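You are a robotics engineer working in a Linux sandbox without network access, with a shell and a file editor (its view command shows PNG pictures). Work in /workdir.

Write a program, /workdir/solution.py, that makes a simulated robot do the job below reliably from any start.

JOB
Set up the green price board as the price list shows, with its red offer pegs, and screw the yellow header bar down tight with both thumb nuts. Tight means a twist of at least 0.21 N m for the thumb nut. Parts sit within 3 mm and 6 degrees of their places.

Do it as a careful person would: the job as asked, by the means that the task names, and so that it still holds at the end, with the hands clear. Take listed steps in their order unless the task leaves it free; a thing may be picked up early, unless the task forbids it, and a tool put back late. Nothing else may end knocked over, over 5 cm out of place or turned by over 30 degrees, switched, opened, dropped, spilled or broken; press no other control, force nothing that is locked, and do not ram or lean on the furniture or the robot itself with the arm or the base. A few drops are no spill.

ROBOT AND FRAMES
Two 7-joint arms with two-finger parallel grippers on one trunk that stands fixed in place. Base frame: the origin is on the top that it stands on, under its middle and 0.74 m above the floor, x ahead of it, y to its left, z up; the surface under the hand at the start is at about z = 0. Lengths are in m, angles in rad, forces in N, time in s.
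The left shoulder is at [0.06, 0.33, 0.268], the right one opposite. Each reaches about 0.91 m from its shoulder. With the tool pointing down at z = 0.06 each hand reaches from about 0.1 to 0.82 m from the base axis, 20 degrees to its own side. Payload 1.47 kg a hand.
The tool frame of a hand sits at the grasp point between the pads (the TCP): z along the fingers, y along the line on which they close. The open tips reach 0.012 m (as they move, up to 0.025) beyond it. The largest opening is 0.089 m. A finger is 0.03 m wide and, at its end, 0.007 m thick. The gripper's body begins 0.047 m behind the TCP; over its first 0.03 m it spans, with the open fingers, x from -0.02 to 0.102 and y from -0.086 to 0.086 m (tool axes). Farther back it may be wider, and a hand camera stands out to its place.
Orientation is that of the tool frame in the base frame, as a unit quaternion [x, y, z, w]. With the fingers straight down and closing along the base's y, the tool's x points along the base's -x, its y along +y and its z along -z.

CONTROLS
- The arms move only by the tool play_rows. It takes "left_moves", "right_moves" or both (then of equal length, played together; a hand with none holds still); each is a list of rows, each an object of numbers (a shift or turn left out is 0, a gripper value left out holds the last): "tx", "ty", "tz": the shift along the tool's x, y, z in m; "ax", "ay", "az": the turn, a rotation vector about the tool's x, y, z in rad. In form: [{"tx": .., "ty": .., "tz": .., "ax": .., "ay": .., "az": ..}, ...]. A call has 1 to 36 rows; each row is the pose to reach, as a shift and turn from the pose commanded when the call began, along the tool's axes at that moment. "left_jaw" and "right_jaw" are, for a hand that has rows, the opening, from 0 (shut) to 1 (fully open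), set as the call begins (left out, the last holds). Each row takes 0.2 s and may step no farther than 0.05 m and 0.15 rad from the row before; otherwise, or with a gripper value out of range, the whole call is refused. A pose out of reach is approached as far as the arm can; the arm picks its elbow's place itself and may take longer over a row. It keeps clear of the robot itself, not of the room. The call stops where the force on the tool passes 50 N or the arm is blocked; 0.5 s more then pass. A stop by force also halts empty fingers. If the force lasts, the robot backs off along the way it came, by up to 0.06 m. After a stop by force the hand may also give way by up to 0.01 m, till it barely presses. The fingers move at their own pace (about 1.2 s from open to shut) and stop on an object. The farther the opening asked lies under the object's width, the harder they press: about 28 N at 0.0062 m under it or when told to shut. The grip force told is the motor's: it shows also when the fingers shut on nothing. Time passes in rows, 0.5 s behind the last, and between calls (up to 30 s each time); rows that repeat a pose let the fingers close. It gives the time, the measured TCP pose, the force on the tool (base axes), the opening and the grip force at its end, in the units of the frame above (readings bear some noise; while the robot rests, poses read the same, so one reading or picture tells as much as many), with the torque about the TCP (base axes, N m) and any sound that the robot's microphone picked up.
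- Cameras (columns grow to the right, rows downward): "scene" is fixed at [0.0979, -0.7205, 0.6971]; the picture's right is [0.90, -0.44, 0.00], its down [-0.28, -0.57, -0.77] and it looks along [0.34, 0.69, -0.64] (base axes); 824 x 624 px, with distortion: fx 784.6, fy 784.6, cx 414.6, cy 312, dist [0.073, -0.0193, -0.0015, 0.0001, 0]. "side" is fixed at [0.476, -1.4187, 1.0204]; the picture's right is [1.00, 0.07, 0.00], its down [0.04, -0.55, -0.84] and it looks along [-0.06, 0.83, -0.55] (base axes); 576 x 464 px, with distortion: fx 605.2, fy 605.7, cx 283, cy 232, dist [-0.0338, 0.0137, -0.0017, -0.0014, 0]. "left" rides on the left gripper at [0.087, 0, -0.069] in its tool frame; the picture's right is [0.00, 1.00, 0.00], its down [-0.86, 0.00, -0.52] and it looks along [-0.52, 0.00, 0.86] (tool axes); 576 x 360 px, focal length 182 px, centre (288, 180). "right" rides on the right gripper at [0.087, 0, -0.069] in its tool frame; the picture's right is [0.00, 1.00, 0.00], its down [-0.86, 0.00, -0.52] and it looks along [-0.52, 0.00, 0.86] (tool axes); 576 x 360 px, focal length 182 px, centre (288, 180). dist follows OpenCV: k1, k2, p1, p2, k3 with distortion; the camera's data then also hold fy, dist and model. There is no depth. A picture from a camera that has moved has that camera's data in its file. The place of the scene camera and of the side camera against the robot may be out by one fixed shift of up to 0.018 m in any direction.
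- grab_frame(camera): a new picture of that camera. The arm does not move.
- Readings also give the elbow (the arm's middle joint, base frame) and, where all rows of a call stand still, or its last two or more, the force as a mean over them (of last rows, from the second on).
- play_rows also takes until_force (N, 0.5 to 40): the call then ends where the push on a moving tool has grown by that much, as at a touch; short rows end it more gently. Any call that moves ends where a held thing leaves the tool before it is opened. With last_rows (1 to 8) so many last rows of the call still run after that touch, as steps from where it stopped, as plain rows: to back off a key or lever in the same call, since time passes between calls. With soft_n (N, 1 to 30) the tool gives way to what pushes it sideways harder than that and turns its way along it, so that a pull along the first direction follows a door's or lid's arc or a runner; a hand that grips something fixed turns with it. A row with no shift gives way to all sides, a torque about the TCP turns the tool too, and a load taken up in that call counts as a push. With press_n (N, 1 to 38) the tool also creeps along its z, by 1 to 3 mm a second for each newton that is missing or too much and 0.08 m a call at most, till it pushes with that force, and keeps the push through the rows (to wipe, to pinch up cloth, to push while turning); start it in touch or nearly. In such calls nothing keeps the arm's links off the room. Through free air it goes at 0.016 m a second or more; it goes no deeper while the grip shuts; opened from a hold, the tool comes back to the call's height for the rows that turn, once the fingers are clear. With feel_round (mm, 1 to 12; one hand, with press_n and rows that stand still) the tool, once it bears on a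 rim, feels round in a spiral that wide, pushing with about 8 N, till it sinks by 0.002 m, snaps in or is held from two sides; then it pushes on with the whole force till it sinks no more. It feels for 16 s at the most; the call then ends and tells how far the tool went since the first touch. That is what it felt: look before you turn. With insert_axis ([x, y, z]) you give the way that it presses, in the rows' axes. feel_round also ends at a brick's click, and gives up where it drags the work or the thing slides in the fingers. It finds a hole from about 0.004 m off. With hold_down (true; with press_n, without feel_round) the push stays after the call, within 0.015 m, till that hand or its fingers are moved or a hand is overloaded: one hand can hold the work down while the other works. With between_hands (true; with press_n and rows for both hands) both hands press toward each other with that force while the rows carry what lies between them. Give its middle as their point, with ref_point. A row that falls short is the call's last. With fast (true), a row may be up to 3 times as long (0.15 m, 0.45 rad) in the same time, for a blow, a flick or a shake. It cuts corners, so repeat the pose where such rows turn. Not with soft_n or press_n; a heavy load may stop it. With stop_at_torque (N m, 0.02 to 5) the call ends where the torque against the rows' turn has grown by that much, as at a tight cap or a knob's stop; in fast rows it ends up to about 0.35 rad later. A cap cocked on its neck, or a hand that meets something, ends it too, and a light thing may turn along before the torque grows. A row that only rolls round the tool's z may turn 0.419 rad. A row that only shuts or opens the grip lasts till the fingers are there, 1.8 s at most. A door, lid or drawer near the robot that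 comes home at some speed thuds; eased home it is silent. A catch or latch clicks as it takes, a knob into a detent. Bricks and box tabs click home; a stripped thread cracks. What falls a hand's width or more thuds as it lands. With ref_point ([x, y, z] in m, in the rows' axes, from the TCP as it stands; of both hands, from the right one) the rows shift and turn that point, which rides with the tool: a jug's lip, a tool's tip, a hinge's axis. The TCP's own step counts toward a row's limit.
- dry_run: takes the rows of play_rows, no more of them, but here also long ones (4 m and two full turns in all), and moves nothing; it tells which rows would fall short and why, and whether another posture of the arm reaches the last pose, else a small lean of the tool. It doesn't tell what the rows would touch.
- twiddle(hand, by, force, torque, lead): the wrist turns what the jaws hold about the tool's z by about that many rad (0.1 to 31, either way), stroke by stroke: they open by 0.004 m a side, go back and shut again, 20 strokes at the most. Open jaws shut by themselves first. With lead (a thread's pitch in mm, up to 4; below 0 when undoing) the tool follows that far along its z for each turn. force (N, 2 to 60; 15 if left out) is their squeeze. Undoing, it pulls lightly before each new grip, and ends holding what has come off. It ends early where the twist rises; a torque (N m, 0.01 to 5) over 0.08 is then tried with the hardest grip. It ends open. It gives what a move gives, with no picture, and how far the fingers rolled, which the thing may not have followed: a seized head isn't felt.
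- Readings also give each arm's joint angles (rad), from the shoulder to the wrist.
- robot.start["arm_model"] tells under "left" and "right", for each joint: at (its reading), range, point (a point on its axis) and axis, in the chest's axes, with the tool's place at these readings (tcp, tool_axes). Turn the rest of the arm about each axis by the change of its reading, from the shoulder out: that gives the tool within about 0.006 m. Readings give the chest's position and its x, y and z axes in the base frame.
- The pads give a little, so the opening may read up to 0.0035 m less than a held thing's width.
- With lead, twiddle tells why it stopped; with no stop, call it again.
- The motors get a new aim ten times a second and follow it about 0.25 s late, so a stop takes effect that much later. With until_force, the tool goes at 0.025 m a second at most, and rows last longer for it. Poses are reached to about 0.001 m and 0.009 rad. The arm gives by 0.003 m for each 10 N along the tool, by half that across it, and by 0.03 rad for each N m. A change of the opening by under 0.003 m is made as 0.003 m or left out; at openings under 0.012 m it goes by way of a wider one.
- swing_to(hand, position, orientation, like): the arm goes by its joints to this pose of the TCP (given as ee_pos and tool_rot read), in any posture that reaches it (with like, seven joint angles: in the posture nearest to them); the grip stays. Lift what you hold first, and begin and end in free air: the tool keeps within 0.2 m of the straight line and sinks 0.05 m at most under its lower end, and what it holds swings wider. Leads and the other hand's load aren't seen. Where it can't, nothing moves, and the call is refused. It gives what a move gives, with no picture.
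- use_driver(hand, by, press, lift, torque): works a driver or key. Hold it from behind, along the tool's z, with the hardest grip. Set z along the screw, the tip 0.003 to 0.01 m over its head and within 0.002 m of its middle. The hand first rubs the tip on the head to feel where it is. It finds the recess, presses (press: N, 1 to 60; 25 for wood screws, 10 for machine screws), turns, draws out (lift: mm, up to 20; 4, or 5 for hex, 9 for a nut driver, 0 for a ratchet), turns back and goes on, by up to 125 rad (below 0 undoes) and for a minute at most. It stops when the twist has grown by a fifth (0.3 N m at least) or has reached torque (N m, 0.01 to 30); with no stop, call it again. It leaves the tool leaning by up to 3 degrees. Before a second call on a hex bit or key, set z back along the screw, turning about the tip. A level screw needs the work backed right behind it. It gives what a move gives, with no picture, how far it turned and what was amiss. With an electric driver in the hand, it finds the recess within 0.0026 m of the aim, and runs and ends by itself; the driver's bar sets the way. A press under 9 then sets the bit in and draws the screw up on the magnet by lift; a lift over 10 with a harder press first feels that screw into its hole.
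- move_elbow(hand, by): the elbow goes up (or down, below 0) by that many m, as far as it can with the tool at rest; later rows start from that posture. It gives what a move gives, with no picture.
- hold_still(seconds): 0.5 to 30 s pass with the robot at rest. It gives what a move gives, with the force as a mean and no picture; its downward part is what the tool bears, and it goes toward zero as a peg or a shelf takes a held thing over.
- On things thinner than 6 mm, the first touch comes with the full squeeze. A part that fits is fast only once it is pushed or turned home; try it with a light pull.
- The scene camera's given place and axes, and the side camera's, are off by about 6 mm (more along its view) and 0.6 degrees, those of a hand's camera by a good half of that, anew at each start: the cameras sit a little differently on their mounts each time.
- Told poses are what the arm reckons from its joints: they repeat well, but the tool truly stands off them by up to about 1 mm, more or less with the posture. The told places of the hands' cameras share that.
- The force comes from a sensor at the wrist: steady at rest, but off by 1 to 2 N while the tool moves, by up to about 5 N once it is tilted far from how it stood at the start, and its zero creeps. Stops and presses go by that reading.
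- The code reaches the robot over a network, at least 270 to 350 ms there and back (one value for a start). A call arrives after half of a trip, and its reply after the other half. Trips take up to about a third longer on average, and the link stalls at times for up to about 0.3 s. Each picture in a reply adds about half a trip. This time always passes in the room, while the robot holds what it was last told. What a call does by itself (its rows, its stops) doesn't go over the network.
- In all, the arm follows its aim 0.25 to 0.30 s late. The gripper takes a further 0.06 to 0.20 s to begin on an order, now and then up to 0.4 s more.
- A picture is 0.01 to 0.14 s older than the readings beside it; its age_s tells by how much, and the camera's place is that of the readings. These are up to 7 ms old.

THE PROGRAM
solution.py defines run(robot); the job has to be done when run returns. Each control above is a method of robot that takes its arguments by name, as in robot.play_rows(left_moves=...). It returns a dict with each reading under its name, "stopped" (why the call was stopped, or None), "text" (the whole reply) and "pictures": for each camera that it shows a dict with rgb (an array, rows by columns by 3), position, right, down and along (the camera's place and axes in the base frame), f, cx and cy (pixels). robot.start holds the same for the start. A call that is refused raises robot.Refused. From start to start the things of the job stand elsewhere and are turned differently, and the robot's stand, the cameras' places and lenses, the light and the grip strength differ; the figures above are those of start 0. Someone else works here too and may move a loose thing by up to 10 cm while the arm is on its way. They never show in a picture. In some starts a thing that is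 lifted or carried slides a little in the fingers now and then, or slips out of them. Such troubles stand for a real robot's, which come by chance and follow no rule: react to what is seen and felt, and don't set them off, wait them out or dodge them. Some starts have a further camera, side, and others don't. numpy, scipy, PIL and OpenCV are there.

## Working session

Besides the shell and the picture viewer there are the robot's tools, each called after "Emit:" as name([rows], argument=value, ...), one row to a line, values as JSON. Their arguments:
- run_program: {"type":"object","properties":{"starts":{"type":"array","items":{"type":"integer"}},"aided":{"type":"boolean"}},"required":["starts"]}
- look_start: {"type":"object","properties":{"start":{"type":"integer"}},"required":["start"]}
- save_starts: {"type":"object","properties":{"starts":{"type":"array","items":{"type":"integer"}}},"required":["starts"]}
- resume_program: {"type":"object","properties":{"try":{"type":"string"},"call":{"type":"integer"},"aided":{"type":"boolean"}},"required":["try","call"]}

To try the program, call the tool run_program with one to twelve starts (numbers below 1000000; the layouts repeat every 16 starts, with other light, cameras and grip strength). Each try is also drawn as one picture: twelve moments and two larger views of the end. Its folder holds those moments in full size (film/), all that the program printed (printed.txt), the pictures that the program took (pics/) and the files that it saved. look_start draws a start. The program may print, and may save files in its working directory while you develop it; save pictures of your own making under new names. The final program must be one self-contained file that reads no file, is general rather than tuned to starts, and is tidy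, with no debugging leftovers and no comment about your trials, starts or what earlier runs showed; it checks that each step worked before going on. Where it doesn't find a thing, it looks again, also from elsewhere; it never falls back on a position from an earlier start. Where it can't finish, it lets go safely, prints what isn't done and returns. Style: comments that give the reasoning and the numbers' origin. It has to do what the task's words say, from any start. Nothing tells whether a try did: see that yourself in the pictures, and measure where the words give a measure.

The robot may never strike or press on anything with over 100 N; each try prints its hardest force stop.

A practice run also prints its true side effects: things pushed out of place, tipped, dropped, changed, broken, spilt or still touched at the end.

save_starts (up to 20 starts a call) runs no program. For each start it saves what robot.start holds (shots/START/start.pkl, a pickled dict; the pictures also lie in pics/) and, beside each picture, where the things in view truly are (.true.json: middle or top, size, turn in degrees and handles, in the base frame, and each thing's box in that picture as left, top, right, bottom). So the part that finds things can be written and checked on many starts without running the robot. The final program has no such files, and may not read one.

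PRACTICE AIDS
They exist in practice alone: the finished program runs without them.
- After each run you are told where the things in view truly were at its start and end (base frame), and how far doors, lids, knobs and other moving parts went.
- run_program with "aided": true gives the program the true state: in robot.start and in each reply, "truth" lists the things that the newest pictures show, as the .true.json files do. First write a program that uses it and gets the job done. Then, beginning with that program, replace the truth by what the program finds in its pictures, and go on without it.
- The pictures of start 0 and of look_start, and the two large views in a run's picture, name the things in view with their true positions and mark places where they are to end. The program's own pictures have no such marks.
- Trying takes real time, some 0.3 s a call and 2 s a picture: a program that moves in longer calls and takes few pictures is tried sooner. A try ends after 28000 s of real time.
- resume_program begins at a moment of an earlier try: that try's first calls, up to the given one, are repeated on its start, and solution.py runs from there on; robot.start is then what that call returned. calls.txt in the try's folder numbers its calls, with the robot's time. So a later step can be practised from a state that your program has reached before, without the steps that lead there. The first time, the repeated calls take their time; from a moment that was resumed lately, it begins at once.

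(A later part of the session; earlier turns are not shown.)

```bash
cd /workdir; cat src/80_job*
```

```text
# --------------------------------------------------------------------------------------
# The job
# --------------------------------------------------------------------------------------

# A place to fill: spot is the part's pose in the board's frame, entry the height at which its
# foot meets the rim or the stud's tip, slack how far above the spot it may come to rest.
Slot = namedtuple("Slot", "label shape spot entry slack")

# With a slot, target is the part's pose on the board; without, a place on the table to regrip it.
# With neither, the part is to be turned over by way of the other hand.
Plan = namedtuple("Plan", "cost arm thing grip slot target")

THREAD = 7.5 * MM  # a nut slides down its stud to this height above the bar before the thread takes


def slots_for(wanted):
    """The list's four steps, in their order."""
    blocks, pegs = [], []
    for label, x, y in wanted:
        shape = PEG if label == "peg" else NUMBER if label.isdigit() else NAME
        slot = Slot(label, shape, flat(x * MM, y * MM, POCKET_FLOOR), BOARD_TOP, 2 * MM)
        (pegs if shape is PEG else blocks).append(slot)
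    bar = Slot("bar", BAR, flat(0, STUDS[0][1] * MM, BOARD_TOP), STUD_TOP, 2 * MM)
    nuts = [Slot("nut", NUT, flat(x * MM, y * MM, BOARD_TOP + BAR.size[2] + THREAD), STUD_TOP, 3 * MM)
            for x, y in STUDS]
    return [blocks, pegs, [bar], nuts]


def cheapest(plans, count):
    return sorted((plan for plan in plans if plan.cost < np.inf), key=lambda plan: plan.cost)[:count]


class Job(Hands):
    def __init__(self, robot):
        super().__init__(robot)
        self.steps = None
        self.troubles = 0
        self.shaken = False     # a trouble has left the active arm where it was
        self.unchecked = False  # the board is due to be looked over
        self.doubts = []        # parts that did not show in their places when it last was
        self.redone = []        # labels of the parts that were taken out again for that
        self.slack_nut = None   # a nut that is on its stud but not yet tight, in the board's frame
        self.searched = []      # where the camera has been
        self.shifts = 0         # moves in a row that brought no part to its place
        self.attempt = None     # the arm and the tool pose that are being tried
        self.failures = []      # attempts that did not work out

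    # ---- Getting to know the table

    def get_ready(self):
        """Rise above all things, unwind the wrists and clear the view."""
        for arm in self.arms:
            x, y, _ = arm.aim[:3, 3]
            unwind = 0.7 * arm.roll_sense() * np.sign(arm.joints()[6])
            arm.move(tool_pose(x - 0.03, y, 0.35, yaw_of(arm.aim) + unwind))
            arm.raise_elbow()
            self.park(arm)

    def overview(self, x):
        """Pictures from above the height of the price list, looking to both sides."""
        views = {}
        for arm in self.arms:
            poses = [tool_pose(x, arm.sign * y, 0.31, arm.sign * yaw)
                     for y, yaw in ((0.28, -np.pi / 2), (0, -np.pi / 2), (0.25, np.pi / 2))]
            views[arm] = list(filter(None, (self.look_from(arm, [pose]) for pose in poses)))
        return views

    def calibrate(self, arm):
        """Find how the camera sits on its mount, from pictures taken all round the board.

        Opposite headings tell the camera's shift from the board's place, and standpoints
        18 cm apart tell its turn from the board's.
        """
        views = self.look_round(self.room.board[:3, 3], [arm])
        found = fit_board(views, self.room.board, [sheet_box(self.room.sheet)], (0.004,) * 6)
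        log("calibrate", arm.side, len(views), xyz(found.pose), "%.2f" % found.support, found.correction[:3, 3] * 1000, turn_of(found.correction) * 1000)  #DBG
        if len(views) < 3 or found.support < 0.75:
            raise Trouble("the board could not be measured")
        self.room.board = found.pose
        arm.mount = arm.mount @ found.correction
        return views

    def survey(self):
        """Find the board and the price list, calibrate both cameras, and read the list."""
        room = self.room = Room(self.arms)
        views = self.overview((0.36, 0.30, 0.42)[self.troubles % 3])
        high = sum(views.values(), [])
        board = find_board(high)
        sheet = None if board is None else find_sheet(high, board)
        if sheet is None:
            raise Trouble("the board or the price list was not found")
        room.board, room.sheet = board, sheet
        for view in high:
            room.carve(view)
        for arm in self.arms[::-1]:
            views[arm] += self.calibrate(arm)
            for view in views[arm]:
                view.seat(arm.mount)
        views, sheet = sum(views.values(), []), find_sheet(high, room.board)
        room.sheet = fit_sheet(views, room.sheet if sheet is None else sheet)
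        wanted = read_list(views, room.sheet)
        if wanted is None:
            raise Trouble("the price list could not be read")
        for view in views:
            room.note(view)
        log("list", "".join(w[0][0] for w in wanted), xyz(room.sheet), sorted(t.label for t in room.loose), [t.label for t in room.lost])  #DBG
        self.steps, self.searched, room.lost = slots_for(wanted), [view.eye for view in views], []

    def search(self):
        """Look from one more place, near the board but away from the earlier ones. False if none is left."""
        places = box_corners(np.arange(0.16, 0.75, 0.08), np.arange(-0.56, 0.6, 0.08), [0.2])
        middle = self.room.board[:3, 3]
        fresh = length(places[:, None, :2] - np.array(self.searched)[:, :2]).min(1)
        for index in np.argsort(0.25 * length(places - middle) - np.minimum(fresh, 0.16)):
            if fresh[index] > 0.1:
                spot = places[index]
                self.searched.append(spot)
                home = np.arctan2(*(middle - spot)[1::-1])
                view = self.look_from(self.arms_for(spot)[0],
                                      [tool_pose(*spot, home + turn) for turn in (np.pi, 1.6, -1.6, 0)])
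                if view is not None:
                    self.room.note(view)
                    log("search", self.active.side, spot * 1000, sorted(t.label for t in self.room.loose))  #DBG
                    return True
        return False

    def hunt(self, lost):
        """Look for a part round the place where it was lost, and then round places farther off."""
        room = self.room
        room.lost.remove(lost)
        for offset in [np.zeros(3), *circle(0, 0, 0, 0.2, 6)]:
            found, views = lost.carried(frame(offset)), []
            # A weak match, or one far from the middle of the pictures, gets a second round of them.
            for _ in range(2):
                centre = found.middle() * (1, 1, 0)
                views += self.look_round(centre)
                views = sorted(views, key=lambda view: length(view.eye[:2] - centre[:2]))[:8]
                if len(views) > 1:
                    found = find_fallen(views, room, found)
                log("hunt", lost.label, centre * 1000, len(views), "%.2f" % found.score, xyz(found.pose), found.pose[2, :3], room.lookup(room.bare, found.middle()))  #DBG
                # Far from where the part was, and where the table has never been bare, a match is something else.
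                near = length(found.middle() - lost.middle()) < 0.15 or not self.on_table(found)
                if not near and not room.lookup(room.bare, found.middle()):
                    found.score = 0.0
                if found.score < 0.3 or found.score > SURE and length(found.middle() - centre) < 0.08:
                    break
            if found.score > (0.55 if near else 0.65):
                room.loose.append(Thing(found.label, found.shape, found.pose, seen_from=0.2))
            # What fell may have pushed its neighbours aside.
            for view in views[:4]:
                room.note(view)
            if not self.lacks(lost.label):
                return
        raise Trouble(f"the {lost.label} was not found")

    def look_over_board(self, arms):
        """Pictures of the board from all round, and its place anew, even if it has been pushed far."""
        room = self.room
        views = self.look_round(room.board[:3, 3], arms)
        try:
            self.refit_board(views)
        except BoardTrouble:
            rough = find_board(views) if views else None
            if rough is None:
                raise
            room.board = rough @ flat(0, 0, 0, np.pi * (rough[:3, 0] @ room.board[:3, 0] < 0))
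            self.refit_board(views)
        return views

    def inspect(self):
        """Check the parts on the board; one that neither camera shows in its place counts as lost."""
        room, doubts = self.room, self.room.mounted
        arms = self.arms_for(room.board[:3, 3])
        for order in (arms, arms[::-1]):
            views = self.look_over_board(order)
            doubts = [thing for thing in doubts if not in_place(views, room, thing.carried(room.board))]
            if not doubts:
                break
        self.doubts, self.unchecked = doubts, False
        # A pull at what is screwed on would lift the board. And where a part still looks wrong
        # after it has been put in three times, the feel is trusted over the pictures.
        fastened = (BAR, NUT) if self.slack_nut or any(thing.shape is NUT for thing in room.mounted) else ()
        for thing in doubts:
            if thing.shape not in fastened and self.redone.count(thing.label) < 2:
                log("UNMOUNT", thing.label)  #DBG
                self.redone.append(thing.label)
                room.mounted.remove(thing)
                room.lost.append(thing.carried(room.board))

    # ---- Choosing who takes what, and how

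    def open_steps(self):
        """For each step that is not yet done, its empty slots."""
        steps = [[slot for slot in step if all(gap(slot.spot, thing.pose)[0] > 0.01 for thing in self.room.mounted)]
                 for step in self.steps or []]
        return list(filter(None, steps))

    def lacks(self, label):
        """Whether more slots wait for such a part than are known to lie about."""
        return (sum(slot.label == label for step in self.open_steps() for slot in step)
                > sum(thing.label == label for thing in self.room.loose))

    def price(self, arm, pose, width, ignore=None):
        """What speaks against working at a pose: infinite if it is not to be done."""
        room, crowding = self.room.judge(arm, np.array([clear_of(pose), pose]), width + SPARE, ignore=ignore)
        failures = self.times_failed(arm, pose)
        if room < 0 or failures > 3:
            return np.inf
        (angles,), (spare,) = arm.inverse(pose[None])
        return (30 * crowding + 0.004 / (0.002 + room) + 0.3 * abs(angles[6]) + 5 * (spare < 0.06)
                + 3 * (1 + pose[2, 2]) + 0.5 * (arm is not self.active) + 6 * failures)

    def times_failed(self, arm, pose):
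        return sum(arm is other and np.less(gap(pose, failed), (0.01, 0.2)).all() for other, failed in self.failures)

    def within_reach(self, slot):
        return any(self.price(arm, self.room.board @ slot.spot @ grip.pose, grip.width) < np.inf
                   for grip in placing_grips(slot.shape) for arm in self.arms)

    def takes(self, thing, grips, count):
        """The best ways for either arm to pick a part up."""
        return [plan for arm in self.arms for plan in cheapest(
            (Plan(grip.flaw + self.price(arm, thing.pose @ grip.pose, grip.width, thing), arm, thing, grip, None, None)
             for grip in grips), count)]

    def placing_plans(self, thing, slots):
        """Ways to take a part that is nearly upright straight to a slot."""
        turns = [0.0] if thing.shape in LETTERING else np.arange(12) * np.pi / 6
        slots = [slot for slot in slots if slot.label == thing.label and thing.pose[2, 2] > 0.9]
        for take in self.takes(thing, placing_grips(thing.shape), 2) if slots else []:
            for slot, turn in itertools.product(slots, turns):
                spot = slot.spot @ flat(0, 0, 0, turn)
                pose = spot @ take.grip.pose
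                # The camera sits on the tool's x side; from outside it sees most of the board's edges.
                cost = (self.price(take.arm, self.room.board @ pose, take.grip.width, thing)
                        + 0.5 * (1 - pose[:2, 0] @ unit(spot[:2, 3])))
                yield take._replace(cost=take.cost + cost, slot=slot, target=spot)

    def resting_plans(self, take, rest, count):
        """Ways to put a part down on one of the first few free places that have room for it."""
        rest, outline, found = rolled(take.thing.shape, rest, take.grip.pose), take.thing.shape.points[::8], 0
        for spot in self.room.free_spots():
            targets = [flat(*spot, turn) @ rest for turn in np.arange(8) * np.pi / 4]
            rooms = self.room.room_at(np.array([place(target, outline) for target in targets]) * (1, 1, 0)).min(1)
            for target in itertools.compress(targets, rooms > 0.015):
                pose = off_table(target @ take.grip.pose, take.grip.width)
                cost = self.price(take.arm, pose, take.grip.width, take.thing)
                yield take._replace(cost=take.cost + cost + 0.5 * found + 20 * (1 - rest[2, 2]), target=target)
            found += rooms.max() > 0.015
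            if found == count:
                break

    def meetings(self, giver, hold):
        """Ways for the other hand to take over the bar, on which the giver's tool has the pose hold."""
        taker = self.room.other(giver)
        # The hands meet high above the table, each leaning by 45 degrees from its own side, which
        # gives the bar a quarter turn. Leaning farther, the arms would drop their elbows.
        for yaw, slant, grip in itertools.product(grid((0, np.pi), (0, -0.4, 0.4)).sum(2).flat, (1, 3, 5, 7),
                                                  bar_grips((0, 1, 3), [0])):
            pose = flat(0.36, 0, 0.28, yaw) @ frame(turn=(slant * np.pi / 4, 0, 0)) @ frame(-BAR.middle)
            tools = (giver, pose @ hold), (taker, pose @ grip.pose)
            if all(arm.sign * tool[1, 2] < -0.5 and tool[2, 2] < -0.5 for arm, tool in tools):
                # With the cameras facing ahead, all joints of both wrists are far from their ends.
                cost = sum(self.price(arm, tool, grip.width) + 3 * (1 - tool[0, 0]) for arm, tool in tools)
                yield Plan(cost, taker, None, grip, None, pose)

    def passing_plans(self, thing):
        """Ways to take a bar that is not face up, off its middle, so that the other hand can take over."""
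        grips = from_above(thing.pose, bar_grips((1, 2, 3), (-0.06, 0.06, -0.08, 0.08)))
        for take in self.takes(thing, grips, 4) if thing.shape is BAR else []:
            for meeting in cheapest(self.meetings(take.arm, take.grip.pose), 1):
                yield take._replace(cost=take.cost + meeting.cost)

    def leads_on(self, plan):
        """Whether a part can go on toward its slot from where a plan puts it down."""
        thing = Thing(plan.thing.label, plan.thing.shape, plan.target)
        plans = itertools.chain(self.placing_plans(thing, sum(self.open_steps(), [])), self.passing_plans(thing))
        return any(each.cost < np.inf for each in plans)

    def shifting_plans(self, thing):
        """The best way to move a part to a free place, as upright as one move can get it."""
        for rest in sorted(rests(thing.shape), key=lambda pose: -pose[2, 2]):
            takes = cheapest(self.takes(thing, list(shifting_grips(thing, rest, self.room)), 24), 24)
            plans = (plan for take in takes for plan in cheapest(self.resting_plans(take, rest, 3), 4))
            plans = cheapest(itertools.islice(plans, 20), 20)
            if plans:
                return [next(filter(self.leads_on, plans), plans[0])]
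        return []

    def on_table(self, thing):
        return distance_to(self.room.board_box(), place(thing.pose, thing.shape.points)).min() > 2 * MM

    def choose(self, slots):
        """Clear the board of fallen parts first. A grasp that has failed is repeated only after all others."""
        strays = [thing for thing in self.room.loose if not thing.stands() and not self.on_table(thing)]
        due = [thing for thing in self.room.loose if any(thing.label == slot.label for slot in slots)]
        found = []
        planners = (lambda thing: self.placing_plans(thing, slots), self.passing_plans, self.shifting_plans)
        for things, planner in itertools.product((strays, due), planners):
            for plan in cheapest((plan for thing in things for plan in planner(thing)), 1):
                if not self.times_failed(plan.arm, plan.thing.pose @ plan.grip.pose):
                    return plan
                found.append(plan)
        return next(iter(cheapest(found, 1)), None)

    # ---- The steps

    def carry_out(self, plan):
        arm, thing, slot, room = plan.arm, plan.thing, plan.slot, self.room
        log("plan", thing.label, arm.side, xyz(thing.pose), "grip", xyz(plan.grip.pose), "%.2f" % plan.grip.pose[2, 2], "to", plan.target is not None and xyz(plan.target), "%.1f" % plan.cost, "t", arm.reading["clock"], "" if slot else "SHIFT %.1f>%.1f" % (thing.pose[2, 2], 9 if plan.target is None else plan.target[2, 2]))  #DBG
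        # Standing a fallen part up takes four moves at the most, or twice that if its pose was misread.
        if slot is None and self.shifts >= 8:
            raise Trouble(f"moving the {thing.label} about leads nowhere")
        self.use(arm)
        before = thing.pose
        self.attempt = arm, before @ plan.grip.pose
        if not self.go(arm, clear_of(before @ plan.grip.pose), plan.grip.width + SPARE):
            raise Trouble(f"there is no way to the {thing.label}")
        # Someone may have moved the part meanwhile; then it takes a new plan.
        room.note(self.look(arm))
        log("  close look", thing in room.loose, xyz(inv(before) @ thing.pose))  #DBG
        if thing not in room.loose or not np.less(gap(before, thing.pose), (0.008, 0.2)).all():
            self.failures.append(self.attempt)
            return
        self.pick(arm, thing, plan.grip)
        self.shifts = 0 if slot else self.shifts + 1
        if plan.target is None:
            return self.turn_over(arm)
        self.attempt = arm, (room.board if slot else np.eye(4)) @ plan.target @ plan.grip.pose
        if slot is None:
            if not self.set_down(arm, plan.target):
                raise Trouble(f"there is no way to put the {thing.label} down")
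            return
        self.insert(arm, slot, plan.target)
        if slot.shape is NUT:
            self.slack_nut = Thing(slot.label, NUT, lifted(slot.spot, -THREAD))
        else:
            self.mount(Thing(slot.label, slot.shape, slot.spot))
        self.let_go(arm)

    def turn_over(self, giver):
        """One hand cannot roll the bar over on the table, so the other takes it from its next side."""
        for meeting in cheapest(self.meetings(giver, inv(giver.held.pose)), 6):
            self.attempt = meeting.arm, meeting.target @ meeting.grip.pose
            log("  meeting", "%.1f" % meeting.cost, xyz(meeting.target), meeting.target[:3, 2], self.attempt[1][:3, 0])  #DBG
            if self.pass_on(giver, meeting.arm, meeting.target, meeting.grip):
                self.get_clear()
                # Whether the print is on top now has yet to be seen.
                return self.room.lose([thing for thing in self.room.loose if thing.shape is BAR])
        raise Trouble("the hands find no way to meet")

    def mount(self, thing):
        """Count a part as in place. The board is looked over after each step, and after each nut."""
        steps = len(self.open_steps())
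        self.room.mounted.append(thing)
        self.unchecked = len(self.open_steps()) < steps or thing.shape is NUT

    def tighten(self):
        nut = self.slack_nut.carried(self.room.board)
        plans = cheapest(self.takes(nut, placing_grips(NUT), 1), 1)
        if not plans:
            raise Trouble("the fingers do not fit round the nut")
        arm, grip = plans[0].arm, plans[0].grip
        self.use(arm)
        self.attempt = arm, nut.pose @ grip.pose
        if not self.go(arm, clear_of(nut.pose @ grip.pose), grip.width + SPARE):
            raise Trouble("there is no way to the nut")
        self.refit_board([self.look(arm)], nut)
        grasp = self.room.board @ self.slack_nut.pose @ grip.pose
        arm.move(clear_of(grasp))
        if not self.close_on(arm, grasp, grip.width):
            self.slack_nut = None
            self.room.lost.append(nut)
            raise Trouble("the nut is not on its stud")
        self.screw_down(arm)
        self.mount(self.slack_nut)
        self.slack_nut = None
        self.let_go(arm)

    def get_clear(self):
        """Get the active hand into free air and empty, and its arm to rest."""
        arm = self.active
        if self.room.other(arm).trail:
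            self.park(self.room.other(arm))
        if arm.held is None and arm.aim[2, 3] < 0.09:
            arm.set_opening(arm.read("opening") + SPARE)
        arm.move(lifted(arm.aim, max(0.0, 0.11 - arm.aim[2, 3])))
        if arm.held is not None:
            self.use(arm)
            take = Plan(0, arm, arm.held, Grip(inv(arm.held.pose), arm.read("opening"), 0), None, None)
            plans = cheapest((plan for rest in rests(arm.held.shape) for plan in self.resting_plans(take, rest, 8)), 16)
            if not any(self.set_down(arm, plan.target, anyhow=True)
                       for plan in itertools.chain(filter(self.leads_on, plans), plans)):
                held = arm.held.carried(arm.aim)
                self.lower(arm, lifted(arm.aim, -place(held.pose, held.shape.points)[:, 2].min()), 0.05)
                self.room.lost.append(held)
                self.let_go(arm)
        self.park(arm)

    def fill(self, slots):
        """Bring one part nearer to its slot, or else learn more about one."""
        # A part that has not been found may stand in the way, so the search comes first.
        if any(self.lacks(slot.label) for step in self.open_steps() for slot in step) and self.search():
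            return
        room = self.room
        room.tight = False  # the margins are given up only if a slot is out of reach with them
        room.tight = not all(map(self.within_reach, slots))
        reached = list(filter(self.within_reach, slots))
        if room.tight: log("  TIGHT", len(reached), len(slots))  #DBG
        plan = self.choose(reached)
        if plan is not None:
            return self.carry_out(plan)
        if not reached:
            raise BoardTrouble(f"neither hand gets to the place of the {slots[0].label}")
        for slot in reached:
            if self.lacks(slot.label):
                room.lost.append(Thing(slot.label, slot.shape, room.board))
                raise Trouble(f"the {slot.label} stands nowhere on the table")
        thing = next(thing for thing in room.loose if thing.label == reached[0].label)
        room.lose([thing])
        raise Trouble(f"the {thing.label} cannot be taken as it seems to lie")

    def advance(self):
        """Do the next thing that is due; False when nothing is left."""
        room, self.attempt = self.room, None
        if self.shaken and self.active is not None:
            self.get_clear()
        self.shaken = False
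        room.lost = [thing for thing in room.lost if self.lacks(thing.label)]
        if self.steps is None:
            self.survey()
        elif room.lost:
            self.hunt(room.lost[-1])
        elif self.unchecked:
            self.inspect()
        elif self.slack_nut is not None:
            self.tighten()
        elif self.open_steps():
            self.fill(self.open_steps()[0])
        else:
            return False
        return True

    def dare(self, action):
        """What an action returns; or True, with the consequences noted, if it runs into trouble."""
        try:
            return action()
        except Exception as trouble:  # of whatever kind, since the hands have to end empty and clear
            print(f"Trouble: {trouble}.")
            if not isinstance(trouble, Trouble): log(_tb.format_exc())  #DBG
            log("TROUBLE", type(trouble).__name__, trouble, self.active and xyz(self.active.measured()))  #DBG
            self.troubles, self.shaken = self.troubles + 1, True
            self.unchecked |= isinstance(trouble, BoardTrouble)
            if isinstance(trouble, Slipped):
                self.room.lost.append(trouble.thing)
                self.shifts = 0
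            elif self.attempt is not None:
                self.failures += [self.attempt] * (2 if isinstance(trouble, Blocked) else 1)
            return True

    def do(self):
        """Work until the job is done or has met too many troubles, and leave both hands clear."""
        self.dare(self.get_ready)
        # The 17 parts take about 30 rounds if all goes well.
        for _ in range(150):
            if self.troubles > 15 or not self.dare(self.advance):
                break
        for _ in range(3):
            if self.active is not None:
                self.dare(self.get_clear)
        if self.steps is None:
            print("Not done: nothing is set up.")
        elif self.open_steps():
            print("Not done:", ", ".join(slot.label for step in self.open_steps() for slot in step))
        elif self.doubts or self.unchecked:
            print("Put in, but not seen in place:", ", ".join(thing.label for thing in self.doubts) or "the last part")
        else:
            print("The board is set up and both nuts are tight.")


def run(robot):
    Job(robot).do()
```

```bash
cd /workdir; cat src/60_room*; cat src/50_arm*
```

```text
# --------------------------------------------------------------------------------------
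# What stands where, and which moves keep clear of it
# --------------------------------------------------------------------------------------

# The trunk's post, its plate and its mast, each as the two ends of an axis and a radius.
TRUNK = [((0, 0, 0), (0, 0, 0.06), 0.045), ((-0.09, 0, 0.105), (0.05, 0, 0.105), 0.03),
         ((0, 0, 0.11), (-0.13, 0, 0.7), 0.03)]


def distance_to_rod(a, b, radius, points):
    a, b = np.array(a), np.array(b)
    along = np.clip((points - a) @ (b - a) / ((b - a) @ (b - a)), 0, 1)
    return length(points - a - along[..., None] * (b - a)) - radius


class Room:
    """The price list, the board, the parts, and a map of how high anything else may stand."""

    CELL = 0.012

    def __init__(self, arms):
        self.arms, self.sheet, self.board = arms, None, None
        # The robot's own check keeps a hand 83 mm off the axis of an arm's foot.
        self.rods = TRUNK + [((*arm.base, 0), (*arm.base, top), radius)
                             for arm in arms for top, radius in ((0.27, 0.052), (0.06, 0.084))]
        self.loose = []    # parts that lie about, in the base frame
        self.mounted = []  # parts that are in place, in the board's frame
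        self.lost = []     # parts that are no longer where they were, at their last known poses
        self.bumps = []    # boxes round places where something unseen was felt
        self.tight = False  # the work lies so near to an arm's column that the usual margins must go
        self.voxels = grid(np.arange(-0.1, 0.95, self.CELL), np.arange(-0.85, 0.85, self.CELL),
                           np.arange(0.045, 0.3, 0.025))
        self.free = np.zeros(self.voxels.shape[:3], bool)
        self.heights = np.zeros(self.voxels.shape[:2])
        self.bare = np.zeros(self.voxels.shape[:2], bool)

    def other(self, arm):
        return self.arms[arm is self.arms[0]]

    def parts(self):
        """All known parts and the studs, in the base frame."""
        studs = [Thing("stud", STUD, flat(x * MM, y * MM, BOARD_TOP)) for x, y in STUDS]
        return self.loose + [each.carried(self.board) for each in studs + self.mounted]

    def board_box(self):
        return Thing("board", BOARD, self.board).box()

    def blockers(self):
        """What may hide the table and the parts that stand on it."""
        return [sheet_box(self.sheet)] + [each.box() for each in self.parts() if not each.stands()]

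    def mask_for(self, view, thing):
        """The pixels in which nothing that is nearer to the camera hides a thing."""
        distance = length(thing.middle() - view.eye) - 0.01
        nearer = [each.box() for each in self.parts() if length(each.middle() - view.eye) < distance]
        return view.open_pixels([sheet_box(self.sheet)] + nearer)

    def lookup(self, chart, points):
        cells = np.round((points[..., :2] - self.voxels[0, 0, 0, :2]) / self.CELL).astype(int)
        cells = np.clip(cells, 0, np.array(chart.shape) - 1)
        return chart[cells[..., 0], cells[..., 1]]

    def height_at(self, points):
        return self.lookup(self.heights, points)

    def table_tint(self, view):
        """The table's colour, as it is round the board and where it was seen bare."""
        rings = place(self.board, np.vstack([circle(0, 0, 0, radius, 60) for radius in (0.16, 0.2, 0.25)]))
        points = np.vstack([rings, self.voxels[self.bare, 0][::7] * (1, 1, 0)])
        points = points[view.sample(view.open_pixels([sheet_box(self.sheet), self.board_box()]), points, 0) > 0]
        return np.median(view.sample(view.tint, points), 0) if len(points) > 30 else np.full(2, 99.0)

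    def carve(self, view):
        """Air is free wherever a picture shows bare table, or the board, behind it."""
        mask = view.open_pixels([sheet_box(self.sheet)])
        # The table's tint varies by about 0.1 under shadows and glare; white and grey lie 0.2 off.
        tints = cv2.GaussianBlur(view.tint, (0, 0), 0.9) - self.table_tint(view)
        bare = np.uint8((np.abs(tints) < (0.12, 0.16)).all(2))
        floor = self.voxels[:, :, 0] * (1, 1, 0)
        self.bare |= (view.sample(bare * mask, floor, 0) > 0) & (length(floor - view.eye) < 0.45)
        view.paint(bare, hull_of(self.board_box()))
        bare = cv2.erode(bare * mask, np.ones((4, 4), np.uint8))
        self.free |= (view.sample(bare, self.voxels, 0) > 0) & (self.voxels[..., 2] < view.eye[2] - 0.02)
        # Things stand on the table, so each column is taken up to its lowest free level.
        lowest = self.free.argmax(2)
        heights = np.where(self.free.any(2), self.voxels[0, 0, lowest, 2] * (lowest > 0), 0.29)
        self.heights = ndimage.maximum_filter(heights, 3)

    def confirm(self, views, thing):
        """Fit a loose part where it is thought to be; False only if the pictures show it gone."""
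        masks = [self.mask_for(view, thing) for view in views]
        freedom = freedom_of(thing.shape) if abs(thing.pose[2, 2]) > 0.99 else ON_TABLE
        found = fit(views, masks, thing.shape, thing.pose, freedom, (3, 2, 1.2))
        distance = min(length(thing.middle() - view.eye) for view in views)
        if found.count > 30 and found.support > 0.65 and distance < thing.seen_from:
            thing.pose, thing.seen_from = found.pose, distance
        if found.count > 30 and found.support < 0.65: log("  confirm", thing.label, "%.2f" % found.support, found.count, xyz(thing.pose))  #DBG
        # On bare table, grain and shadows match up to half of the edges. A fallen part's pose is less sure.
        return found.count < 30 or found.support > (0.6 if thing.stands() else 0.45)

    def note(self, view):
        """Bring the loose parts up to date with a picture."""
        self.carve(view)
        mask = view.open_pixels(self.blockers())
        seen = [thing for thing in self.loose if length(thing.middle() - view.eye) < 0.45
                and view.sample(mask, thing.middle(), 0) and thing.stands()]
        found = find_parts(view, seen, self.blockers(), self.board_box())
        for old in list(self.loose):
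            distance = length(old.middle() - view.eye)
            same = [new for new in found if new.overlaps(old)] or [
                new for new in found if new.label == old.label and gap(old.pose, new.pose)[0] < 0.03
                and not any(new.overlaps(other) for other in self.loose)]
            # What was learnt from nearer by, or about a fallen part from all round, is kept.
            if same and (not old.stands()
                         or old.seen_from < 0.8 * distance and gap(old.pose, same[0].pose)[0] < 8 * MM):
                found = [new for new in found if new not in same]
            elif same and same[0].label == old.label:
                old.pose, old.seen_from = same[0].pose, distance
                found.remove(same[0])
            elif same:
                self.loose.remove(old)
            elif distance < 0.22 and not self.confirm([view], old):
                self.lose([old])
        self.loose += found

    def lose(self, things):
        self.loose = [thing for thing in self.loose if thing not in things]
        self.lost += things

    def room_at(self, points):
        """How far the table is bare round points on it."""
        rooms = [self.lookup(ndimage.distance_transform_edt(self.bare) * self.CELL, points),
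                 distance_to(sheet_box(self.sheet), points) - 0.05]
        return np.min(rooms + [distance_to(box, points) for box in self.boxes() + self.bumps], 0)

    def free_spots(self):
        """Places on the table with 4.5 cm of nothing round them, those between the arms first."""
        spots = self.voxels[self.bare, 0] * (1, 1, 0)
        spots = spots[self.room_at(spots) > 0.045]
        while len(spots):
            best = spots[length(spots - (0.33, 0, 0)).argmin()]
            yield best
            spots = spots[length(spots - best) > 0.1]

    def boxes(self, ignore=None):
        return [self.board_box()] + [thing.box() for thing in self.parts() if thing is not ignore]

    def clearance(self, points, boxes=(), radii=0.0):
        """How far points, or balls, keep off the robot's stand, the table, the list, the wall and some boxes."""
        rooms = [distance_to_rod(*rod, points) for rod in self.rods] + [points[..., 2] - MM]
        if self.sheet is not None:
            rooms += [distance_to(sheet_box(self.sheet), points) - 2 * MM,
                      self.sheet[0, 3] + WALL_BEHIND_LIST - points[..., 0]]
        low = points[points[..., 2] < 0.1]
        return min([(np.min(rooms, 0) - radii).min()] + [distance_to(box, low).min(initial=1) - MM for box in boxes])

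    def judge(self, arm, poses, opening, held=None, ignore=None):
        """Room to spare (below 0: not to be done) and the share of the hand that may meet clutter."""
        # Both margins are the robot's own affair, and it is asked before each move. By swinging its
        # elbow aside it comes as near to its column as if the elbow bent 0.16 rad farther.
        overbend, apart = (0.16, -0.005) if self.tight else (0.0, 0.03)
        angles, spare = arm.inverse(poses, overbend)
        if spare.min() < 0.02:
            return -1.0, 1.0
        points = hand_points(opening)
        if held is not None:
            points = np.vstack([points, place(held.pose, held.shape.points[::4])])
        hand = points @ poses[:, :3, :3].transpose(0, 2, 1) + poses[:, None, :3, 3]
        balls, radii = arm.balls(angles)
        other = self.other(arm)
        far, far_radii = other.balls(other.resting[None])
        between = (length(balls[:, :, None] - far) - radii[:, None] - far_radii).min() - apart
        # The first six balls are the shoulder, the upper arm and the elbow.
        spots = np.concatenate([hand, balls[:, 6:]], 1)
        sizes = np.r_[np.zeros(len(points)), radii[6:]]
        room = self.clearance(spots, () if self.board is None else self.boxes(ignore), sizes)
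        crowded = self.height_at(spots) > spots[..., 2] - sizes
        return min(room, between), crowded.mean(1).max()

    def routes(self, arm, goal):
        """Ways to a goal, the shorter first: straight, or by way of higher and freer poses."""
        def stops(pose):
            x, y = arm.base + 0.3 * unit(pose[:2, 3] - arm.base)
            return [[]] + [[lifted(pose, z - pose[2, 3])] for z in (0.17, 0.25, 0.34) if z > pose[2, 3] + 0.02] \
                + [[tool_pose(x, y, z, yaw_of(pose))] for z in (0.2, 0.34)]

        ways = [[arm.aim] + first + last + [goal] for first in stops(arm.aim) for last in stops(goal)]
        for way in sorted(ways, key=lambda poses: sum(gap(a, b)[0] + 0.01 for a, b in zip(poses, poses[1:]))):
            rolls = np.r_[arm.joints()[6], arm.inverse(np.array(way[1:]))[0][:, 6]]
            yield np.vstack([arm.sweep(a, roll, b) for a, roll, b in zip(way, rolls, way[1:])])

    def clear_routes(self, arm, goal, opening):
        """The ways to a goal that touch nothing known: the roomy and uncrowded ones first."""
        room_there, allowed = self.judge(arm, goal[None], opening, arm.held)
        if room_there < 0:
            return
        # The way out of a tight place can be no better than that place.
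        room_here, crowding = self.judge(arm, arm.aim[None], opening, arm.held)
        least, allowed = (min(0, room_here), max(allowed, crowding)) if room_here > -1 else (0, allowed)
        others = []
        for poses in self.routes(arm, goal):
            room, crowding = self.judge(arm, poses[min(1, len(poses) - 1):], opening, arm.held)
            if room >= max(least, min(5 * MM, room_here, room_there) - 0.5 * MM) and crowding <= allowed:
                yield poses
            elif room >= least:
                others.append((crowding - room, poses))
        yield from (poses for _, poses in sorted(others, key=lambda each: each[0]))


# --------------------------------------------------------------------------------------
# The arms
# --------------------------------------------------------------------------------------

class Arm:
    """One arm: its kinematics, the room that it takes up, and its moves."""

    def __init__(self, robot, side):
        self.robot, self.side, self.reading = robot, side, robot.start
        model = robot.start["arm_model"][side]
        chest = from_axes(robot.start["chest position"], robot.start["chest axes"])
        self.zero, self.limits = np.array(model["at"]), np.array(model["range"])
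        self.points = place(chest, model["point"])
        self.axes = unit(np.array(model["axis"]) @ chest[:3, :3].T)
        self.tool = chest @ from_axes(model["tcp"], model["tool_axes"])
        self.base = self.points[0, :2]
        self.sign = np.sign(self.base[1])
        self.aim = self.measured()
        self.resting = self.joints()  # its posture while the other arm works
        self.held = None              # the part between its fingers, in the tool's frame
        self.least_opening = 0.0      # below this, the fingers have lost that part
        self.trail = []               # the ways that it has come since it last rested
        camera = robot.start["pictures"][side]
        self.mount = inv(self.aim) @ from_axes(camera["position"], [camera[way] for way in ("right", "down", "along")])

    def read(self, name):
        return self.reading[f"{self.side}_{name}"]

    def measured(self):
        return frame(self.read("ee_pos"), Rotation.from_quat(self.read("tool_rot")).as_rotvec())

    def joints(self):
        return np.array(self.read("joint angles"))

    def forward(self, angles):
        """Tool poses, joint points and joint axes for rows of joint angles."""
        moved = np.tile(np.eye(4), (len(angles), 1, 1))
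        points, axes = [], []
        for point, axis, angle in zip(self.points, self.axes, (angles - self.zero).T):
            points.append(moved[:, :3, :3] @ point + moved[:, :3, 3])
            axes.append(moved[:, :3, :3] @ axis)
            joint = np.tile(np.eye(4), (len(angles), 1, 1))
            joint[:, :3, :3] = Rotation.from_rotvec(angle[:, None] * axis).as_matrix()
            joint[:, :3, 3] = point - joint[:, :3, :3] @ point
            moved = moved @ joint
        return moved @ self.tool, np.stack(points, 1), np.stack(axes, 1)

    def roll_sense(self):
        """1 if a roll about the tool's z winds the last joint up, else -1."""
        return np.sign(self.axes[6] @ self.tool[:3, 2])

    def bearing(self, poses):
        offset = poses[..., :2, 3] - self.base
        return np.arctan2(offset[..., 1], offset[..., 0])

    def inverse(self, poses, overbend=0.0):
        """Joint angles with the elbow right above the arm's line, and their room to the limits."""
        angles = np.tile([0.0, 0.1, 0.0, 2.1, 0.0, 1.0, 0.0], (len(poses), 1))
        angles[:, 0] = self.axes[0, 2] * wrap(self.bearing(poses)
                                              - self.bearing(self.forward(angles[:1])[0]))
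        tools, _, axes = self.forward(angles)
        roll = np.arctan2(-poses[:, 0, 1], poses[:, 1, 1]) - np.arctan2(-tools[:, 0, 1], tools[:, 1, 1])
        angles[:, 6] = np.sign(axes[:, 6, 2]) * roll
        free = [0, 1, 3, 4, 5, 6]
        for _ in range(25):
            tools, points, axes = self.forward(angles)
            turn = turn_of(poses[:, :3, :3] @ tools[:, :3, :3].transpose(0, 2, 1))
            error = np.hstack([poses[:, :3, 3] - tools[:, :3, 3], 0.3 * turn])
            if length(error).max() < 0.5 * MM:
                break
            rates = np.concatenate([np.cross(axes, tools[:, None, :3, 3] - points), 0.3 * axes], 2)[:, free]
            step = np.linalg.solve(rates @ rates.transpose(0, 2, 1) + 1e-4 * np.eye(6),
                                   rates @ error[..., None])[..., 0]
            angles[:, free] += step / np.maximum(1, np.abs(step).max(1, keepdims=True) / 0.4)
        angles[:, 6] = wrap(angles[:, 6])
        spare = np.minimum(angles - self.limits[:, 0], self.limits[:, 1] - angles)
        spare[:, 3] += overbend
        # Near the end of its last joint the arm swings its elbow aside, so that one keeps more.
        spare[:, 6] -= 0.15
        # With the hand in line with the forearm, the wrist may flip over into a cramped posture.
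        spare[:, 5] = np.minimum(spare[:, 5], angles[:, 5] - 0.2)
        return angles, np.where(length(error) < MM, spare.min(1), -1.0)

    def balls(self, angles):
        """Balls (centres, radii) round the upper arm, forearm, wrist and gripper body.

        The motor housings stand out to one side of the shoulder and the elbow; both sides
        are covered, since the two arms are not built as mirror images.
        """
        tools, points, axes = self.forward(angles)
        shoulder, elbow, wrist, flange = points[:, 0], points[:, 3], points[:, 4], points[:, 6]
        down = tools[:, :3, 2]
        centres = [shoulder + side * 0.07 * axes[:, 1] for side in (-1, 1)]
        centres += [shoulder + t * (elbow - shoulder) for t in (0.35, 0.65)]
        centres += [elbow + side * 0.06 * axes[:, 3] for side in (-1, 1)]
        centres += [elbow + t * (wrist - elbow) for t in (0.25, 0.5, 0.75)]
        centres += [wrist + side * 0.04 * axes[:, 5] for side in (-1, 1)]
        centres += [flange + reach * down for reach in (-0.097, -0.05, 0.0, 0.04)]
        radii = [0.055] * 2 + [0.07] * 2 + [0.055] * 2 + [0.075, 0.06, 0.05] + [0.048] * 2 + [0.05] * 4
        return np.stack(centres, 1), np.array(radii)

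    def sweep(self, start, roll, goal):
        """Poses from start to goal, round the arm's own column, turning the way the wrist can.

        roll is the last joint's angle at the start.
        """
        ends = []
        for pose in (start, goal):
            yaw = yaw_of(pose)
            ends.append([length(pose[:2, 3] - self.base), self.bearing(pose), pose[2, 3], yaw,
                         *turn_of(inv(tool_pose(0, 0, 0, yaw)) @ pose)])
        first, change = np.array(ends[0]), np.diff(ends, axis=0)[0]
        angles, _ = self.inverse(goal[None])
        rough = change[1] + np.sign(self.forward(angles)[2][0, 6, 2]) * (angles[0, 6] - roll)
        change[3] = rough + wrap(change[3] - rough)
        way = length([change[0], change[1] * max(ends[0][0], ends[1][0]), change[2]])
        count = int(max(way / 0.035, (abs(change[3]) + length(change[4:])) / 0.14)) + 1
        poses = []
        for t in np.arange(1, count + 1) / count:
            radius, bearing, z, yaw, *lean = first + t * change
            x, y = self.base + radius * np.array([np.cos(bearing), np.sin(bearing)])
            poses.append(tool_pose(x, y, z, yaw) @ frame(turn=lean))
        return np.array(poses)

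    def rows(self, poses):
        steps = inv(self.aim) @ poses
        turns = turn_of(steps)
        # Past half a turn a rotation vector flips, and the robot would go the other way round.
        for before, turn in zip(turns, turns[1:]):
            if length(turn - before) > np.pi:
                turn -= 2 * np.pi * unit(turn)
        return [dict(zip(("tx", "ty", "tz", "ax", "ay", "az"), map(float, row)))
                for row in np.hstack([steps[:, :3, 3], turns])]

    def play(self, rows, goal, opening=None, **options):
        """Play rows that end at goal, and keep track of the pose that is then commanded."""
        if opening is not None:
            options[f"{self.side}_jaw"] = min(1.0, opening / FULL_OPENING)
        self.reading = self.robot.play_rows(**{f"{self.side}_moves": rows}, **options)
        # The tool goes in steps of about 1 mm and 0.009 rad, so a smaller miss is half chance;
        # a larger one means that the commanded pose itself is no longer the goal.
        miss = inv(goal) @ self.measured()
        shift, turn = miss[:3, 3], turn_of(miss)
        self.aim = goal @ frame(np.where(np.abs(shift) > MM, shift, shift / 2),
                                np.where(np.abs(turn) > 0.009, turn, turn / 2))
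        if self.reading["stopped"] and "force on the tool changed" not in self.reading["stopped"]: log("  stopped", self.reading["stopped"][:150])  #DBG
        if self.held and (self.read("opening") < self.least_opening or "left the tool" in str(self.reading["stopped"])):
            fallen, self.held = self.held.carried(self.measured()), None
            raise Slipped(fallen)
        return length(shift) < 4 * MM and length(turn) < 0.04

    def follow(self, poses, **options):
        """Go through the poses and settle; False where the tool was stopped or fell short."""
        poses = np.concatenate([poses, poses[-1:]])
        for part in np.array_split(poses, -(-len(poses) // 20)):
            if not self.play(self.rows(part), part[-1], **options) or self.reading["stopped"]:
                return False
        return True

    def move(self, goal, step=0.02, **options):
        return self.follow(line(self.aim, goal, step), **options)

    def stay(self, rows=1, **options):
        return self.play([{"tx": 0.0}] * rows, self.aim, **options)

    def roll(self, angle, step=0.4, **options):
        """Turn about the tool's own z; rows that do nothing else may be 0.419 rad long."""
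        count = int(abs(angle) / step) + 1
        for part in np.array_split(np.full(count, angle / count), -(-count // 36)):
            rows = [{"az": float(turn)} for turn in part.cumsum()]
            self.play(rows, self.aim @ flat(0, 0, 0, part.sum()), **options)
            if self.reading["stopped"]:
                return False
        return True

    def set_opening(self, opening):
        self.stay(opening=opening)
        return self.read("opening")

    def take_up(self, thing):
        """Note that the shut fingers hold a part, whose pose is given in the tool's frame."""
        self.held, self.least_opening = thing, self.read("opening") - 6 * MM

    def look(self):
        picture = self.robot.grab_frame(camera=self.side)["pictures"][self.side]
        return View(picture, self.measured(), self.read("opening"), self.mount)

    def can_follow(self, poses):
        """Ask the robot itself, which knows its own body, whether it reaches all the poses."""
        picked = poses[np.linspace(0, len(poses) - 1, min(len(poses), 20)).round().astype(int)]
        try:
            reply = self.robot.dry_run(**{f"{self.side}_moves": self.rows(picked)})
        except self.robot.Refused:
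            return False
        if "fall short" in reply["text"]: log("  dry run", reply["text"][:300])  #DBG
        return "fall short" not in reply["text"]

    def raise_elbow(self):
        """The collision model has the elbow right above the arm's line, its highest place."""
        nominal = self.forward(self.inverse(self.aim[None])[0])[1][0, 3]
        astray = length(nominal - self.forward(self.joints()[None])[1][0, 3]) > 0.04
        if astray:
            self.reading = self.robot.move_elbow(hand=self.side, by=0.3)
        return astray

    def twisted(self):
        """Where two joint axes come into line, both joints may spin half a turn toward their ends."""
        return np.abs(self.joints() - self.inverse(self.aim[None])[0][0])[:6].max() > np.pi / 2

    def untwist(self):
        """Go by the joints into the usual posture; the tool may swing out by 0.2 m on the way."""
        goal, (usual,) = self.aim, self.inverse(self.aim[None])[0]
        log("  UNTWIST", self.side, self.joints(), usual)  #DBG
        with contextlib.suppress(self.robot.Refused):  # then the arm works on as it is
            self.reading = self.robot.swing_to(hand=self.side, position=goal[:3, 3].tolist(), like=usual.tolist(),
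                                               orientation=Rotation.from_matrix(goal[:3, :3]).as_quat().tolist())
        self.aim = self.measured()
        log("  untwisted", self.joints(), xyz(inv(goal) @ self.aim), self.reading["stopped"])  #DBG
```

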